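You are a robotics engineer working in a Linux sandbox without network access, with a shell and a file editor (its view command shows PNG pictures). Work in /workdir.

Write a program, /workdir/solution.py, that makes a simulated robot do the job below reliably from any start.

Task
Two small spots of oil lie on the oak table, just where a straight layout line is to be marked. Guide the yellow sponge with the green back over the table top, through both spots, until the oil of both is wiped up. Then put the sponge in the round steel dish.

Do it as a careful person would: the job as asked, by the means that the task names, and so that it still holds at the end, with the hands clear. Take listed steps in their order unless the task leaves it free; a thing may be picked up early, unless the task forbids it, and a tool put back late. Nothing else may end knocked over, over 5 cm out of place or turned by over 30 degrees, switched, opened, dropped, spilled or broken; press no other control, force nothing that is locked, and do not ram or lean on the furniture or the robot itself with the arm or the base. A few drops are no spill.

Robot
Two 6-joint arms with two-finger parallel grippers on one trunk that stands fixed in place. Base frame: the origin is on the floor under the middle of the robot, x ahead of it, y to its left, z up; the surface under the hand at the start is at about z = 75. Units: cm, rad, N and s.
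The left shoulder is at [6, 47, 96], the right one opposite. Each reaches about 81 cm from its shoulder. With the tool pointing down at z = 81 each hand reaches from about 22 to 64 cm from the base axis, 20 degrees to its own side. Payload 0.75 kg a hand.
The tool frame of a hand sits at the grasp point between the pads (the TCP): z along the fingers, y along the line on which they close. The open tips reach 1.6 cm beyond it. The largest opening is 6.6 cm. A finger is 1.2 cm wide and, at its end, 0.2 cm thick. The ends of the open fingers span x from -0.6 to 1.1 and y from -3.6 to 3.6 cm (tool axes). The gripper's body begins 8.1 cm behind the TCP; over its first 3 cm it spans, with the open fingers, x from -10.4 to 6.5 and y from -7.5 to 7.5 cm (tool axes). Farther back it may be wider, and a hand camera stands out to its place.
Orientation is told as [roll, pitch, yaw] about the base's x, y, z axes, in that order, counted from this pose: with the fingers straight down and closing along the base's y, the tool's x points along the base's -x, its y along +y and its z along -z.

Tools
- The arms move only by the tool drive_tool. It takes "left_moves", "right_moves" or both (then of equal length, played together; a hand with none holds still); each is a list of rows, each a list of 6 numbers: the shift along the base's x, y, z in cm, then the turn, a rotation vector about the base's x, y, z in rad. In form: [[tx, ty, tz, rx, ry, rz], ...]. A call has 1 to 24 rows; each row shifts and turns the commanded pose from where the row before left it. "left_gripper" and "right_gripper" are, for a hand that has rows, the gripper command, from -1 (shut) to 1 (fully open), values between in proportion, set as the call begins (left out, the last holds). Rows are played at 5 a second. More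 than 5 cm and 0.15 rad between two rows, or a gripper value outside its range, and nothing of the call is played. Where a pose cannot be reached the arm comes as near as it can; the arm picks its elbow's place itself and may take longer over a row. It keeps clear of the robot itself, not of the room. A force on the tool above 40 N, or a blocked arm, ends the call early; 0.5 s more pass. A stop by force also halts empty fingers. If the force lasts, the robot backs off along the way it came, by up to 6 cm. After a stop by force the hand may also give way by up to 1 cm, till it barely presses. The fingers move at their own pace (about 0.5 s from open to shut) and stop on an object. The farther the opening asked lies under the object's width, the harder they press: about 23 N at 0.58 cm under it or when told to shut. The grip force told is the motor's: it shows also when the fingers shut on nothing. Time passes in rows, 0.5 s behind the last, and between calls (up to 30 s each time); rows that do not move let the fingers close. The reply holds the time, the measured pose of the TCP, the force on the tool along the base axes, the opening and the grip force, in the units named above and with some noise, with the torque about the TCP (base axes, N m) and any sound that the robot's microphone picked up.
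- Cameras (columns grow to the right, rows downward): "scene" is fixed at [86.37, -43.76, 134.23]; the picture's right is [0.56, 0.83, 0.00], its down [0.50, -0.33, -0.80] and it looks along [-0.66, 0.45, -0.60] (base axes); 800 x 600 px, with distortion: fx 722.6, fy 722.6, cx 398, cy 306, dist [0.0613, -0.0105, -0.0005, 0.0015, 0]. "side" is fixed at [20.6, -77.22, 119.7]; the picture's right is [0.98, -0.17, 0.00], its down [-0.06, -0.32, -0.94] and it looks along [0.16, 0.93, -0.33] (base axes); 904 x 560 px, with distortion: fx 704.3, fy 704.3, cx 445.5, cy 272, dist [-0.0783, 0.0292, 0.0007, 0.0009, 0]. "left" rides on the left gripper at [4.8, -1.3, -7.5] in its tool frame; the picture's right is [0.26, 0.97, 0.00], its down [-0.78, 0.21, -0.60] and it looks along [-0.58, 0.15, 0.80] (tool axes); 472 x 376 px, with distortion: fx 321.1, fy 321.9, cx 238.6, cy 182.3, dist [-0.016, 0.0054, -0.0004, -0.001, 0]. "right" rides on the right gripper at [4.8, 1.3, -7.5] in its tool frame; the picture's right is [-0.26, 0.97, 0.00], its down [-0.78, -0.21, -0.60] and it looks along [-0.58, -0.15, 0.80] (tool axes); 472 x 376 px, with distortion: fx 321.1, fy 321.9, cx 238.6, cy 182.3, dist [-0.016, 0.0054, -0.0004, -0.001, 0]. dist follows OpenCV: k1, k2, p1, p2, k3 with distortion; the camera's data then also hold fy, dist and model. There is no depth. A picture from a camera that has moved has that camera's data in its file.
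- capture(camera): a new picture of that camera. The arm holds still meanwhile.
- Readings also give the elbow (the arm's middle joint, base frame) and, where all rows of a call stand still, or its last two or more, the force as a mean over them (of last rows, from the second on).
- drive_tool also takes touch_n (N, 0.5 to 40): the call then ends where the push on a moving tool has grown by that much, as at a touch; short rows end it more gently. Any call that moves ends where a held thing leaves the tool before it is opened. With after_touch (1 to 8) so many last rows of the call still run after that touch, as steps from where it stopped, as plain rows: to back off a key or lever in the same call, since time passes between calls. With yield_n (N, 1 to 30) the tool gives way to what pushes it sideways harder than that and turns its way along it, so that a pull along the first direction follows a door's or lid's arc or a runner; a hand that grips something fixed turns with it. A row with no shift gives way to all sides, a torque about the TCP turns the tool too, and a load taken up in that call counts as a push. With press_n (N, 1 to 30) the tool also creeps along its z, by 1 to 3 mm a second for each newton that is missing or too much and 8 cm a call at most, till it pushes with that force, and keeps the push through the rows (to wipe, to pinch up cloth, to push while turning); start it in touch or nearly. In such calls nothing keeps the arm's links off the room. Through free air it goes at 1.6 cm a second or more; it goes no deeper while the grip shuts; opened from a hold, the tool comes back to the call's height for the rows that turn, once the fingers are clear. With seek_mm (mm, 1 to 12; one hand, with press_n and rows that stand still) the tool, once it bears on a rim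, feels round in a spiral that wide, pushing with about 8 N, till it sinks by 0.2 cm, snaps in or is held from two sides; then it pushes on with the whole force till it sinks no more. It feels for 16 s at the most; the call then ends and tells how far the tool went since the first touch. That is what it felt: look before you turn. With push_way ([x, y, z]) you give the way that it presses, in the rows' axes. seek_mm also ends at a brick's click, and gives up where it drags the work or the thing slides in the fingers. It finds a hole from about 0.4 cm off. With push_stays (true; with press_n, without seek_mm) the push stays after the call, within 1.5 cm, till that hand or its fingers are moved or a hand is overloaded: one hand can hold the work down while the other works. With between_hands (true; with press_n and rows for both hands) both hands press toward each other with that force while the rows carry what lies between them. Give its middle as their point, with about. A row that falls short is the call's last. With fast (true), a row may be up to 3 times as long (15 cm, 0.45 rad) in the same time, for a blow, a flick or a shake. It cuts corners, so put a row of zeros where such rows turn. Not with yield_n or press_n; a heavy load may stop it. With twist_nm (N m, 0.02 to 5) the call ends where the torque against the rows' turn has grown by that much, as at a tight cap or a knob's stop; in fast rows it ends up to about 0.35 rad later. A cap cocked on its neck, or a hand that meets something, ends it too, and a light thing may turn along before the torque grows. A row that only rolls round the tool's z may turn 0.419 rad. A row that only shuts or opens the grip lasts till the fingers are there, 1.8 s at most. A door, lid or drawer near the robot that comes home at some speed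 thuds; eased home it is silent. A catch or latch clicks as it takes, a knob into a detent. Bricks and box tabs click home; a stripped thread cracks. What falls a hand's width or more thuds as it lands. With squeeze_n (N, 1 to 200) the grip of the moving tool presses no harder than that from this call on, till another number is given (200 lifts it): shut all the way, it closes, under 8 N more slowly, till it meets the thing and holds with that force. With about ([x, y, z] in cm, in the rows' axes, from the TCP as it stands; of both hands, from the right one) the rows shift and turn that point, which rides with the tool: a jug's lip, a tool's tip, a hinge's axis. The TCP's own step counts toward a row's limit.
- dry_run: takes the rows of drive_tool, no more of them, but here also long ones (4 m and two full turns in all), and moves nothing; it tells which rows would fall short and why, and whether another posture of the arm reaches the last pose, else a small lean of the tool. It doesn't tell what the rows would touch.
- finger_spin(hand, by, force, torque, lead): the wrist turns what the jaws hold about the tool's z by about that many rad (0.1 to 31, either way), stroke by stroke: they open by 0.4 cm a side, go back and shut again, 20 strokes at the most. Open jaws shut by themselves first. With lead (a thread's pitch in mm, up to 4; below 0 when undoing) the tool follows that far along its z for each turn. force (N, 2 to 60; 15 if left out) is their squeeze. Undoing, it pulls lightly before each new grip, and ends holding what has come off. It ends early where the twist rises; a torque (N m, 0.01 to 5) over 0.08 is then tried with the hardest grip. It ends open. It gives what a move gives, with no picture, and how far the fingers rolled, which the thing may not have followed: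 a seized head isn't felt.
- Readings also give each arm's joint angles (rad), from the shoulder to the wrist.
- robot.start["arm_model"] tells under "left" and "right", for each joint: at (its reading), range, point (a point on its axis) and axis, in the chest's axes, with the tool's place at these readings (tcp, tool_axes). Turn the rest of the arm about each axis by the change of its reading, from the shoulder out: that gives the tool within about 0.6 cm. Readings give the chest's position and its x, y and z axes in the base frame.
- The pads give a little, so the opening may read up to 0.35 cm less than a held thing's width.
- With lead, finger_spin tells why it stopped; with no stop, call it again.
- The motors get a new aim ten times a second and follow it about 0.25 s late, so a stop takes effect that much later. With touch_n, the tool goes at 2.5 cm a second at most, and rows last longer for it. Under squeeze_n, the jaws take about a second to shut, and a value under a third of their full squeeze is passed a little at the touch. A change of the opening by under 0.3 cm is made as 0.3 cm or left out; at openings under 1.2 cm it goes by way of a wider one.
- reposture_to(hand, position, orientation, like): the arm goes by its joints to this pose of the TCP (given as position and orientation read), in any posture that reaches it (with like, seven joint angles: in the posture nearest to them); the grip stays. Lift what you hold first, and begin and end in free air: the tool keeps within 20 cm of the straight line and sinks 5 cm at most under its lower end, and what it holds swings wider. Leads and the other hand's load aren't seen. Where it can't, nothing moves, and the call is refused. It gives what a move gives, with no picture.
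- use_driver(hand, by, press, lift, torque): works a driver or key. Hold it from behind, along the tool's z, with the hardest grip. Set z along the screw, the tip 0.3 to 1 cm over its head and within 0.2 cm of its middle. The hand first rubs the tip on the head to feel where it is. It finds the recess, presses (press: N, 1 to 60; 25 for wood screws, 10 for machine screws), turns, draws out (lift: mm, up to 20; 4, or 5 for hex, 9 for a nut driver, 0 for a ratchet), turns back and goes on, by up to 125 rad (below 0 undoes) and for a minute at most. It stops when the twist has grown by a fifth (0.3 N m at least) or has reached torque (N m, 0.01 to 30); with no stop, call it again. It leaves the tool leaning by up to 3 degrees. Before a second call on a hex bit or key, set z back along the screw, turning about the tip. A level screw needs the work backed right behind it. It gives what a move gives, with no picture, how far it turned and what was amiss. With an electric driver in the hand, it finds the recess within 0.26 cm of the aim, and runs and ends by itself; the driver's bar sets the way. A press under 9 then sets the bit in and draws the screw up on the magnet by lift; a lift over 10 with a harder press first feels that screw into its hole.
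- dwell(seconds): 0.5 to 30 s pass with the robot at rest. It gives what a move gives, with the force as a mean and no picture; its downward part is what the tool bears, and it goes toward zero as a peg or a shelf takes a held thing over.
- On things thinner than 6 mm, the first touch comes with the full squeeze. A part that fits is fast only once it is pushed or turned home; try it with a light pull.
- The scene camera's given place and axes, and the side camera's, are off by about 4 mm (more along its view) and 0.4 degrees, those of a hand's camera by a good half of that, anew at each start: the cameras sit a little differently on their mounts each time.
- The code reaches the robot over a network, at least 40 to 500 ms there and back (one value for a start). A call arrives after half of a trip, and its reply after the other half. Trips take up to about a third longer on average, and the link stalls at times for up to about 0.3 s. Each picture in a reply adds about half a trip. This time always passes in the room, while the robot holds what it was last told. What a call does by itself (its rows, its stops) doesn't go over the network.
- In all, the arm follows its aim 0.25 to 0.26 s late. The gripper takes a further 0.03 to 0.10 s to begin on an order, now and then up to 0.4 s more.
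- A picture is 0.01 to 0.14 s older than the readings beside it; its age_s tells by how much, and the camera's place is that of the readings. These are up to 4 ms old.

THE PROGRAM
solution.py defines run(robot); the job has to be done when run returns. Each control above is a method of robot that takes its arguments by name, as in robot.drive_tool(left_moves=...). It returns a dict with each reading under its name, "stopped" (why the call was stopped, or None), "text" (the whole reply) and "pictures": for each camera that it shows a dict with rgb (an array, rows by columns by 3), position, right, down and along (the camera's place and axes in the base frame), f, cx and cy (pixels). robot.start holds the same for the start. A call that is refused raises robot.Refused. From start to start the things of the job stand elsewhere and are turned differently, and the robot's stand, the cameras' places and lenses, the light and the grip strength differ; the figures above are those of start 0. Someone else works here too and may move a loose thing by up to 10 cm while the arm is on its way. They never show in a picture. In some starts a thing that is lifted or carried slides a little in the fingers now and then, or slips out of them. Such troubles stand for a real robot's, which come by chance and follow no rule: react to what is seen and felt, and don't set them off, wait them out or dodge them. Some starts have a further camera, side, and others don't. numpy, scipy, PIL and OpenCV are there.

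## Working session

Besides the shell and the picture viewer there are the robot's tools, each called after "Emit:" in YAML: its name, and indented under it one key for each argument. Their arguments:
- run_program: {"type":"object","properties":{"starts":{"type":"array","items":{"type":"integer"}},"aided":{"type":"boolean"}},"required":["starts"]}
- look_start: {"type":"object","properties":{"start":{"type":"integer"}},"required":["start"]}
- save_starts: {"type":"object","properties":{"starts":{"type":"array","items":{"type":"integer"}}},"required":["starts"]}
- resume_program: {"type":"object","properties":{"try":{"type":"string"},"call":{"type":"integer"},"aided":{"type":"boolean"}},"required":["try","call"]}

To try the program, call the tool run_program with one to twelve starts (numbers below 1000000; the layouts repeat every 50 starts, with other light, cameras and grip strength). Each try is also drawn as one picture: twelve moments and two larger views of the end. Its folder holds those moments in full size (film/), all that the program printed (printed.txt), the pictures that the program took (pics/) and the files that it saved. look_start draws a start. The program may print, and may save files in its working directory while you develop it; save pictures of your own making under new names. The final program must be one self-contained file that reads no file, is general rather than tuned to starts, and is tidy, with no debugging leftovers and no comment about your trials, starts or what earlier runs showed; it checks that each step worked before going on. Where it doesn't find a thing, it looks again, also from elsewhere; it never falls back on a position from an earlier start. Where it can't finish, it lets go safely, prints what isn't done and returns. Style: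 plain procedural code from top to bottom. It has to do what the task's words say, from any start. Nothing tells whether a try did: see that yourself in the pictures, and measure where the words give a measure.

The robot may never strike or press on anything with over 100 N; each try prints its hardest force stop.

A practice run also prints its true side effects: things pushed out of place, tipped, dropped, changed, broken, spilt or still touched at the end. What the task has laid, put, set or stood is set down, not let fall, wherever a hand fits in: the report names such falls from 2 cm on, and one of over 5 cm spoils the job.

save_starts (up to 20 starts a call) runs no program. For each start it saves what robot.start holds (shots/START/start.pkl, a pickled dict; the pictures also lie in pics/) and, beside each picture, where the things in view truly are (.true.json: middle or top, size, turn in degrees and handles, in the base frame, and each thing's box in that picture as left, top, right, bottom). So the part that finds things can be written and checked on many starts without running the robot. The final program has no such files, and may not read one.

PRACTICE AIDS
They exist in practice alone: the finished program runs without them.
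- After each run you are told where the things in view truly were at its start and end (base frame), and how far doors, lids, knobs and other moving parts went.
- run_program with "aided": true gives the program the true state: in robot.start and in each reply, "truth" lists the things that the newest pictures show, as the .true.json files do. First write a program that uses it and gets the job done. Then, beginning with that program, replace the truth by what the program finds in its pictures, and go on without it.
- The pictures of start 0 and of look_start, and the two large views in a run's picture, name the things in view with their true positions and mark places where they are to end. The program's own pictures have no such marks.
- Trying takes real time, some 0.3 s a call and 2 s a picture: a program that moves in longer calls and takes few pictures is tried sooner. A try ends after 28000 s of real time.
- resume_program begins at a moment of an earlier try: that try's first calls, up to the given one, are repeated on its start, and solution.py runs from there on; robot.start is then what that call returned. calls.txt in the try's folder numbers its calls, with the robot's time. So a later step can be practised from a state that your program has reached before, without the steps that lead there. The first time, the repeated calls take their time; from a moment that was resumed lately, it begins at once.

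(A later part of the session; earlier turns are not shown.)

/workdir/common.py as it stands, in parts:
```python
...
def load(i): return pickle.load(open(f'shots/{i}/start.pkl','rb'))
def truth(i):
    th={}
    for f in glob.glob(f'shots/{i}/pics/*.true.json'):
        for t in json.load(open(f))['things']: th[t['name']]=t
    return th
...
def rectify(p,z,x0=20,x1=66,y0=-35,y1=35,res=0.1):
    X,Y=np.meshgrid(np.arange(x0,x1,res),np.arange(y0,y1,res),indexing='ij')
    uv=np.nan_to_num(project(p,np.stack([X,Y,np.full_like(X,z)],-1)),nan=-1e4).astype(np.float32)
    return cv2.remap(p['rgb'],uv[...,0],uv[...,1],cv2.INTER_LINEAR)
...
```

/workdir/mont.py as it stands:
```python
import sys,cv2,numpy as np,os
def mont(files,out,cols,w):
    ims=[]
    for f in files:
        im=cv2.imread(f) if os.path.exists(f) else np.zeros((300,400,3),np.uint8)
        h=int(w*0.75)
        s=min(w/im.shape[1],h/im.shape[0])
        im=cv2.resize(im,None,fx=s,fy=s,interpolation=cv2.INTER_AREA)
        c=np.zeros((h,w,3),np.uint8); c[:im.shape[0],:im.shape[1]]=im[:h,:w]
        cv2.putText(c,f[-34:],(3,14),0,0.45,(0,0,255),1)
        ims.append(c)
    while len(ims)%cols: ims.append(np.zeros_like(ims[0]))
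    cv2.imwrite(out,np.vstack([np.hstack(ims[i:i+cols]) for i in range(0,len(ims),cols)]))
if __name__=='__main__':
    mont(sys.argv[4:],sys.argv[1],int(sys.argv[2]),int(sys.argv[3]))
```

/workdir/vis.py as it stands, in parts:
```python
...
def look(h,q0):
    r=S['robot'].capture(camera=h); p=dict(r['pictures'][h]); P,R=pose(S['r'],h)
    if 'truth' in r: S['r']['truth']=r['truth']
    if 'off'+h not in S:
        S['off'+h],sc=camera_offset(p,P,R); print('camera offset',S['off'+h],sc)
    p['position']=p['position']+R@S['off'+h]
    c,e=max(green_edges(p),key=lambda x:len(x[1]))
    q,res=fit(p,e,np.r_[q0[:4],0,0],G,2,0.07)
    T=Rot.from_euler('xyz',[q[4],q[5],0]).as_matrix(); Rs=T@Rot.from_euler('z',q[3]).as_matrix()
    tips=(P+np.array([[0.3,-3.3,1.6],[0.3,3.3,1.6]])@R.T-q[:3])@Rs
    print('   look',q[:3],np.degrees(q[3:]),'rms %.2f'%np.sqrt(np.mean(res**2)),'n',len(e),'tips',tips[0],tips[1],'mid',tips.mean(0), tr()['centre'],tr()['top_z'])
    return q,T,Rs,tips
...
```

```bash
cd /workdir; for s in 0 9; do grep  'look\|===' runs/005_start$s/printed.txt | awk '/===/{print} !/===/{print}' | sed 's/tips \[[^]]*\] \[[^]]*\]//' | cut -c1-150; done; python3 mont.py view/a.png 7 285 $(ls runs/005_start0/pics/0*_left.png | tail -n +2 | head -21)
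```

```text
=== lat 0
   look [38.02  9.98 78.19] [-60.91  -0.07  -1.48] rms 0.09 n 427  mid [-0.54  0.02  5.1 ] [37.9, 10.3, 76.6] 78.2
   look [37.95  9.95 78.17] [-60.97  -0.14  -1.5 ] rms 0.09 n 498  mid [-0.04  0.26  2.  ] [37.9, 10.3, 76.6] 78.2
   look [37.91  9.94 78.19] [-60.99  -0.14  -1.53] rms 0.09 n 544  mid [-0.06 -0.04  0.79] [37.9, 10.3, 76.6] 78.2
   look [37.89  9.96 78.18] [-61.01  -0.19  -1.57] rms 0.10 n 563  mid [-0.05 -0.04  0.35] [37.9, 10.3, 76.6] 78.2
   look [37.89  9.97 78.18] [-61.01  -0.12  -1.5 ] rms 0.09 n 569  mid [-0.07 -0.06  0.23] [37.9, 10.3, 76.6] 78.2
   look [37.87  9.96 78.2 ] [-60.99  -0.14  -1.53] rms 0.10 n 567  mid [-0.    0.05  0.22] [37.9, 10.3, 76.6] 78.2
   look [37.9   9.95 78.18] [-60.56  -0.14  -1.57] rms 0.16 n 536  mid [ 0.1   0.01 -0.38] [37.9, 10.3, 76.6] 78.2
   look [37.81  9.97 78.16] [-60.59  -0.22  -1.55] rms 0.12 n 565  mid [ 0.02  0.02 -1.77] [37.9, 10.3, 76.6] 78.2
=== lat 0.1
   look [37.45 10.32 78.19] [-56.7   -0.23  -1.54] rms 0.09 n 411  mid [0.15 0.38 4.98] [37.3, 10.7, 76.6] 78.2
   look [37.38 10.32 78.17] [-56.78  -0.15  -1.49] rms 0.09 n 504  mid [-0.15  0.33  1.95] [37.3, 10.7, 76.6] 78.2
   look [37.37 10.31 78.19] [-56.8   -0.1   -1.52] rms 0.09 n 540  mid [-0.05  0.08  0.87] [37.3, 10.7, 76.6] 78.2
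   look [37.33 10.31 78.17] [-56.8   -0.13  -1.53] rms 0.10 n 562  mid [-0.    0.04  0.34] [37.3, 10.7, 76.6] 78.2
   look [37.32 10.32 78.17] [-56.81  -0.14  -1.54] rms 0.10 n 564  mid [-0.02  0.02  0.3 ] [37.3, 10.7, 76.6] 78.2
   look [37.34 10.31 78.19] [-56.81  -0.13  -1.55] rms 0.10 n 567  mid [-0.05  0.01  0.21] [37.3, 10.7, 76.6] 78.2
   look [37.42 10.4  78.24] [-56.69   0.85  -3.05] rms 0.12 n 569  mid [-0.02 -0.1  -0.53] [37.5, 10.8, 76.7] 78.3
   look [37.39 10.42 78.16] [-56.55  -0.2   -1.52] rms 0.13 n 568  mid [ 0.11 -0.07 -1.77] [37.4, 10.8, 76.6] 78.2
=== lat -0.1
   look [37.43 10.53 78.19] [-53.64  -0.05  -1.47] rms 0.08 n 425  mid [-0.2   0.2   4.84] [37.3, 10.8, 76.6] 78.2
   look [37.36 10.49 78.19] [-53.71  -0.12  -1.52] rms 0.09 n 500  mid [-0.25 -0.02  2.16] [37.3, 10.8, 76.6] 78.2
   look [37.33 10.48 78.18] [-53.71  -0.08  -1.47] rms 0.10 n 547  mid [-0.15 -0.08  0.85] [37.3, 10.8, 76.6] 78.2
   look [37.3  10.5  78.18] [-53.73  -0.07  -1.51] rms 0.16 n 579  mid [-0.27 -0.17  0.16] [37.3, 10.8, 76.6] 78.2
   look [37.29 10.5  78.19] [-53.73  -0.08  -1.51] rms 0.11 n 566  mid [ 0.06 -0.16  0.22] [37.3, 10.8, 76.6] 78.2
   look [37.29 10.5  78.18] [-53.74  -0.11  -1.49] rms 0.10 n 567  mid [ 0.07 -0.16  0.24] [37.3, 10.8, 76.6] 78.2
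   look [37.28 10.47 78.16] [-53.83  -0.07  -1.42] rms 0.18 n 551  mid [ 0.25 -0.12 -0.17] [37.3, 10.8, 76.6] 78.2
   look [37.54 10.61 78.34] [-54.3   -3.72   4.25] rms 4.49 n 596  mid [ 0.22 -0.12 -1.46] [37.5, 10.9, 76.8] 78.7
=== lat 0.2
   look [34.85 10.25 78.14] [-60.46  -0.1   -1.49] rms 0.09 n 321  mid [0.49 2.33 4.94] [34.7, 10.6, 76.6] 78.2
   look [34.76 10.26 78.17] [-60.56  -0.15  -1.47] rms 0.10 n 451  mid [-0.05  0.62  1.9 ] [34.7, 10.6, 76.6] 78.2
   look [34.72 10.28 78.17] [-60.58  -0.18  -1.48] rms 0.13 n 508  mid [-0.17  0.29  0.93] [34.7, 10.6, 76.6] 78.2
   look [34.71 10.27 78.17] [-60.58  -0.17  -1.53] rms 0.10 n 539  mid [-0.24  0.16  0.24] [34.7, 10.6, 76.6] 78.2
   look [34.68 10.28 78.17] [-60.57  -0.21  -1.53] rms 0.13 n 526  mid [0.1  0.22 0.2 ] [34.7, 10.6, 76.6] 78.2
   look [34.67 10.25 78.13] [-60.39  -0.02  -1.63] rms 0.71 n 549  mid [ 0.26  0.17 -0.46] [34.7, 10.6, 76.6] 78.3
   look [34.41 10.   78.27] [-60.21   3.54  -7.31] rms 2.68 n 540  mid [ 0.3   0.13 -1.66] [34.6, 10.5, 76.9] 78.9
=== lat -0.2
   look [35.58 11.93 78.24] [-58.43  -0.13  -1.53] rms 0.10 n 420  mid [ 0.43 -1.8   4.85] [35.5, 12.2, 76.6] 78.2
   look [35.55 11.87 78.2 ] [-58.5   -0.18  -1.49] rms 0.10 n 500  mid [0.04 0.05 1.93] [35.5, 12.2, 76.6] 78.2
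   look [35.53 11.91 78.19] [-58.49  -0.15  -1.54] rms 0.10 n 537  mid [-0.14 -0.08  1.05] [35.5, 12.2, 76.6] 78.2
   look [35.5  11.9  78.18] [-58.53  -0.14  -1.52] rms 0.10 n 577  mid [-0.22 -0.07  0.17] [35.5, 12.2, 76.6] 78.2
   look [35.51 11.89 78.17] [-58.53  -0.13  -1.53] rms 0.11 n 547  mid [-0.11 -0.28  0.21] [35.5, 12.2, 76.6] 78.2
   look [35.5  11.89 78.2 ] [-58.54  -0.13  -1.5 ] rms 0.17 n 561  mid [ 0.04 -0.26  0.38] [35.5, 12.2, 76.6] 78.2
   look [35.54 11.86 78.18] [-59.01  -0.14  -0.49] rms 1.45 n 564  mid [ 0.2  -0.24 -0.53] [35.6, 12.2, 76.6] 78.3
   look [35.94 12.01 78.4 ] [-60.24  -4.07   6.95] rms 8.11 n 650  mid [ 0.26 -0.28 -2.  ] [35.8, 12.3, 76.9] 79.1
=== lat 0
   look [36.22  7.19 78.2 ] [-30.5    2.31  -2.56] rms 0.10 n 423  mid [-0.63  0.26  5.01] [35.8, 7.3, 76.6] 78.2
   look [36.08  6.96 78.28] [-30.66   2.2   -2.6 ] rms 0.14 n 497  mid [-0.44  0.29  1.41] [35.8, 7.3, 76.6] 78.2
   look [36.04  6.95 78.27] [-30.68   2.19  -2.59] rms 0.12 n 537  mid [-0.    0.    0.81] [35.8, 7.3, 76.6] 78.2
   look [36.04  6.9  78.28] [-30.7    2.22  -2.53] rms 0.12 n 542  mid [ 0.1  -0.03  0.6 ] [35.8, 7.3, 76.6] 78.2
   look [36.06  6.82 78.23] [-30.95   1.8   -1.74] rms 1.75 n 559  mid [ 0.25 -0.15 -0.45] [35.8, 7.3, 76.6] 78.3
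   look [36.29  6.97 78.41] [-31.76  -4.2    2.77] rms 8.85 n 642  mid [ 0.23 -0.2  -1.83] [35.9, 7.4, 76.8] 78.9
=== lat 0.1
   look [35.68  7.02 78.17] [-28.88   2.32  -2.52] rms 0.10 n 415  mid [-0.17  0.64  4.84] [35.3, 7.1, 76.6] 78.2
   look [35.53  6.76 78.25] [-29.05   2.17  -2.55] rms 0.14 n 467  mid [-0.33  0.53  1.61] [35.3, 7.1, 76.6] 78.2
   look [35.53  6.7  78.27] [-29.06   2.2   -2.55] rms 0.16 n 503  mid [-0.13  0.25  0.79] [35.3, 7.1, 76.6] 78.2
   look [35.49  6.69 78.27] [-29.07   2.11  -2.58] rms 0.16 n 523  mid [0.01 0.11 0.41] [35.3, 7.1, 76.6] 78.2
   look [35.43  6.62 78.27] [-29.16   2.13  -2.58] rms 0.16 n 532  mid [ 0.18 -0.03 -0.61] [35.3, 7.1, 76.6] 78.2
   look [35.37  6.55 78.27] [-29.52   2.06  -2.54] rms 0.17 n 549  mid [ 0.3  -0.08 -1.82] [35.3, 7.1, 76.6] 78.2
=== lat -0.1
   look [35.68  6.98 78.21] [-29.1    2.25  -2.62] rms 0.11 n 431  mid [-0.6   0.1   4.79] [35.3, 7.1, 76.6] 78.2
   look [35.56  6.74 78.27] [-29.26   2.14  -2.54] rms 0.15 n 476  mid [-0.34  0.43  1.58] [35.3, 7.1, 76.6] 78.2
   look [35.53  6.69 78.3 ] [-29.28   2.12  -2.58] rms 0.12 n 531  mid [ 0.04 -0.13  0.89] [35.3, 7.1, 76.6] 78.2
   look [35.51  6.7  78.29] [-29.28   2.14  -2.56] rms 0.12 n 539  mid [ 0.18 -0.25  0.64] [35.3, 7.1, 76.6] 78.2
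   look [35.49  6.67 78.28] [-29.34   2.15  -2.53] rms 0.14 n 551  mid [ 0.09 -0.23  0.33] [35.3, 7.1, 76.6] 78.2
   look [35.45  6.65 78.27] [-29.37   2.08  -2.59] rms 0.13 n 568  mid [-0.12 -0.05  0.1 ] [35.3, 7.1, 76.6] 78.2
   look [35.45  6.63 78.27] [-29.5    1.69  -2.23] rms 0.83 n 558  mid [ 0.02 -0.13 -0.26] [35.3, 7.1, 76.6] 78.2
   look [35.59  6.84 78.46] [-30.17  -4.18   1.47] rms 6.15 n 622  mid [ 0.1  -0.2  -1.67] [35.4, 7.2, 76.8] 78.8
=== lat 0.2
   look [35.02  6.93 78.18] [-27.29   2.22  -2.49] rms 0.11 n 410  mid [0.   0.63 4.84] [34.6, 7.0, 76.6] 78.2
   look [34.91  6.68 78.24] [-27.47   2.2   -2.51] rms 0.14 n 453  mid [-0.21  0.66  1.6 ] [34.6, 7.0, 76.6] 78.2
   look [34.86  6.63 78.29] [-27.5    2.09  -2.5 ] rms 0.14 n 495  mid [-0.06  0.27  0.88] [34.6, 7.0, 76.6] 78.2
   look [34.84  6.57 78.27] [-27.56   2.07  -2.54] rms 0.14 n 508  mid [-0.05  0.26  0.33] [34.6, 7.0, 76.6] 78.2
   look [34.82  6.59 78.29] [-27.57   2.05  -2.55] rms 0.14 n 520  mid [-0.03  0.17  0.33] [34.6, 7.0, 76.6] 78.2
   look [34.79  6.43 78.32] [-27.08   4.12  -2.74] rms 0.59 n 523  mid [ 0.14  0.09 -0.51] [34.6, 6.9, 76.7] 78.4
   look [34.6   5.93 78.5 ] [-27.19  11.43  -6.32] rms 2.76 n 538  mid [ 0.24  0.09 -1.81] [34.5, 6.7, 77.0] 79.3
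=== lat -0.2
   look [34.95  6.91 78.25] [-28.57   2.2   -2.59] rms 0.10 n 423  mid [-0.36 -0.21  4.83] [34.5, 7.0, 76.6] 78.2
   look [34.83  6.72 78.28] [-28.73   2.12  -2.54] rms 0.19 n 509  mid [-0.22  0.24  1.7 ] [34.5, 7.0, 76.6] 78.2
   look [34.8   6.62 78.29] [-28.8    2.09  -2.64] rms 0.13 n 542  mid [-0.12 -0.11  0.8 ] [34.5, 7.0, 76.6] 78.2
   look [34.76  6.61 78.3 ] [-28.84   2.08  -2.65] rms 0.12 n 562  mid [-0.09 -0.15  0.28] [34.5, 7.0, 76.6] 78.2
   look [34.75  6.61 78.3 ] [-28.83   2.05  -2.63] rms 0.16 n 556  mid [ 0.03 -0.2   0.36] [34.5, 7.0, 76.6] 78.2
   look [34.76  6.56 78.27] [-29.14   1.91  -2.14] rms 1.75 n 560  mid [ 0.06 -0.26 -0.45] [34.5, 7.0, 76.6] 78.2
   look [34.85  6.6  78.35] [-30.3   -0.8    0.35] rms 7.73 n 622  mid [ 0.26 -0.38 -1.59] [34.6, 7.1, 76.7] 78.7
```

View /workdir/view/a.png

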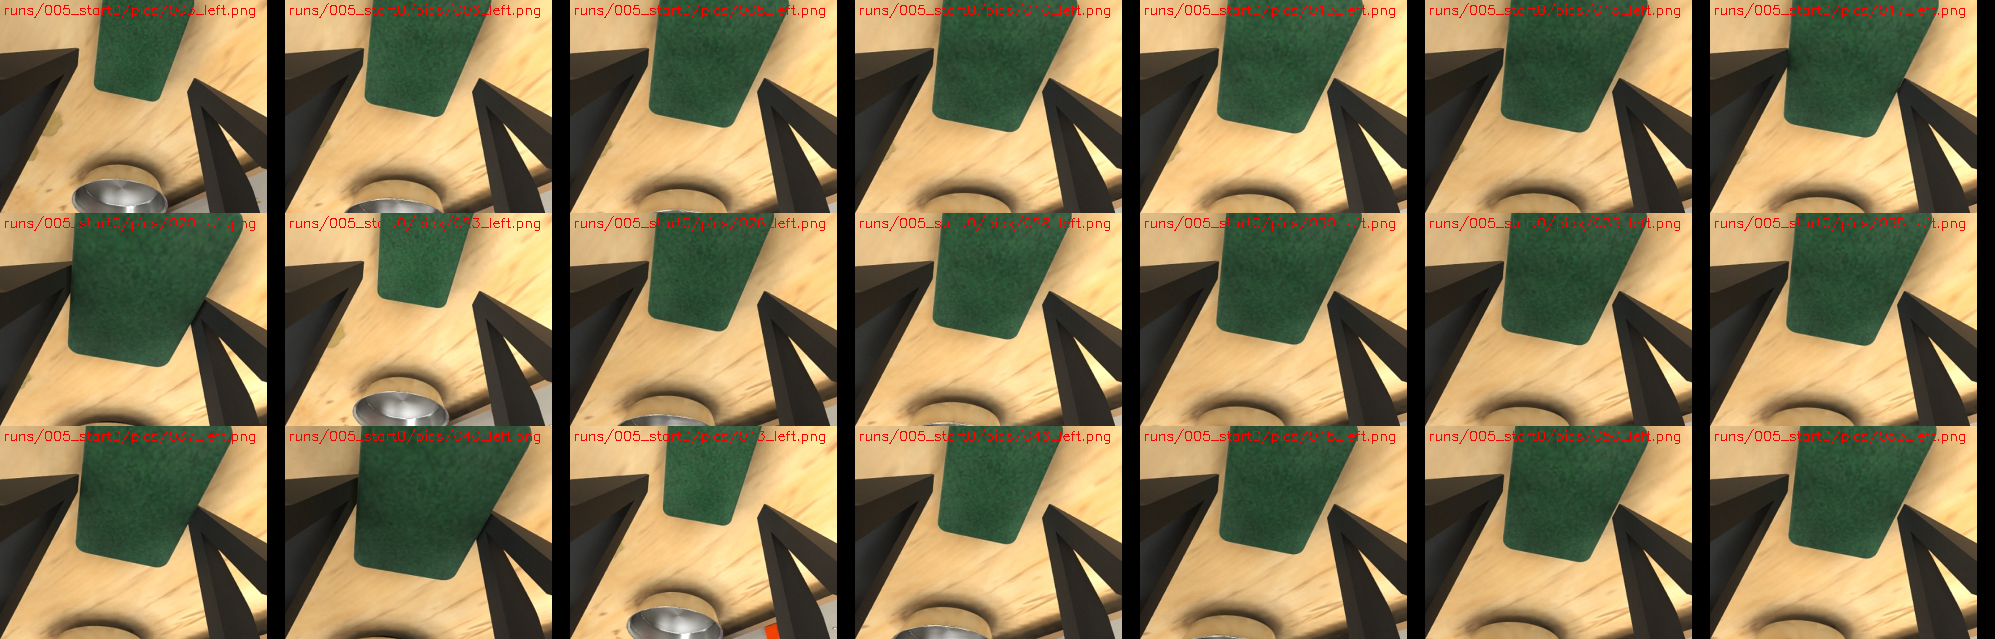

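```bash
cd /workdir; python3 - <<'EOF'
from common import *
ims=[]
for i in (0,2,8,10,12,24,29,34,36,38):
    s=load(i); off=np.array(truth(i)['hex key']['centre'][:2])-[49.5,24]
    row=[]
    for cam in ('scene','side'):
        im=rectify(s['pictures'][cam],75,28+off[0],44+off[0],-24+off[1],6+off[1],0.1).astype(np.float32)
        row.append(im[:,:,::-1])
        if cam=='scene':
            b=cv2.GaussianBlur(im,(0,0),1.2)+5
            L=np.log(b)
            gr=L[...,1]-L[...,0]; br=L[...,2]-L[...,1]
            for f,k in ((gr,1500),(br,500),(L[...,0],400)):
                row.append(np.repeat(np.clip(128+(f-np.median(f))*k,0,255)[...,None],3,2))
            print(i,'wood',np.median(im.reshape(-1,3),0),'oil',np.median(im[75:90,90:105].reshape(-1,3),0),np.median(im[75:90,170:185].reshape(-1,3),0))
        else:
            b=cv2.GaussianBlur(im,(0,0),1.2)+5; L=np.log(b); f=L[...,1]-L[...,0]
            row.append(np.repeat(np.clip(128+(f-np.median(f))*1500,0,255)[...,None],3,2))
    ims.append(np.hstack(row))
cv2.imwrite('view/a.png',np.vstack(ims).astype(np.uint8))
EOF
```

```text
0 wood [230. 194. 137.] oil [193. 161.  92.] [194. 164.  96.]
2 wood [209. 160. 101.] oil [172. 134.  68.] [171. 134.  70.]
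8 wood [255. 205. 131.] oil [217. 163.  89.] [237. 178.  96.]
10 wood [205. 161. 110.] oil [202. 174. 139.] [199. 172. 137.]
12 wood [205. 157.  95.] oil [171. 131.  63.] [198. 166. 118.]
24 wood [219. 179. 125.] oil [184. 153.  97.] [192. 163. 109.]
29 wood [207. 176. 124.] oil [181. 162. 113.] [174. 151.  90.]
34 wood [177. 141.  98.] oil [148. 119.  66.] [144. 117.  67.]
36 wood [244. 180. 111.] oil [207. 153.  76.] [208. 155.  80.]
38 wood [229. 171. 110.] oil [186. 136.  72.] [197. 146.  78.]
```

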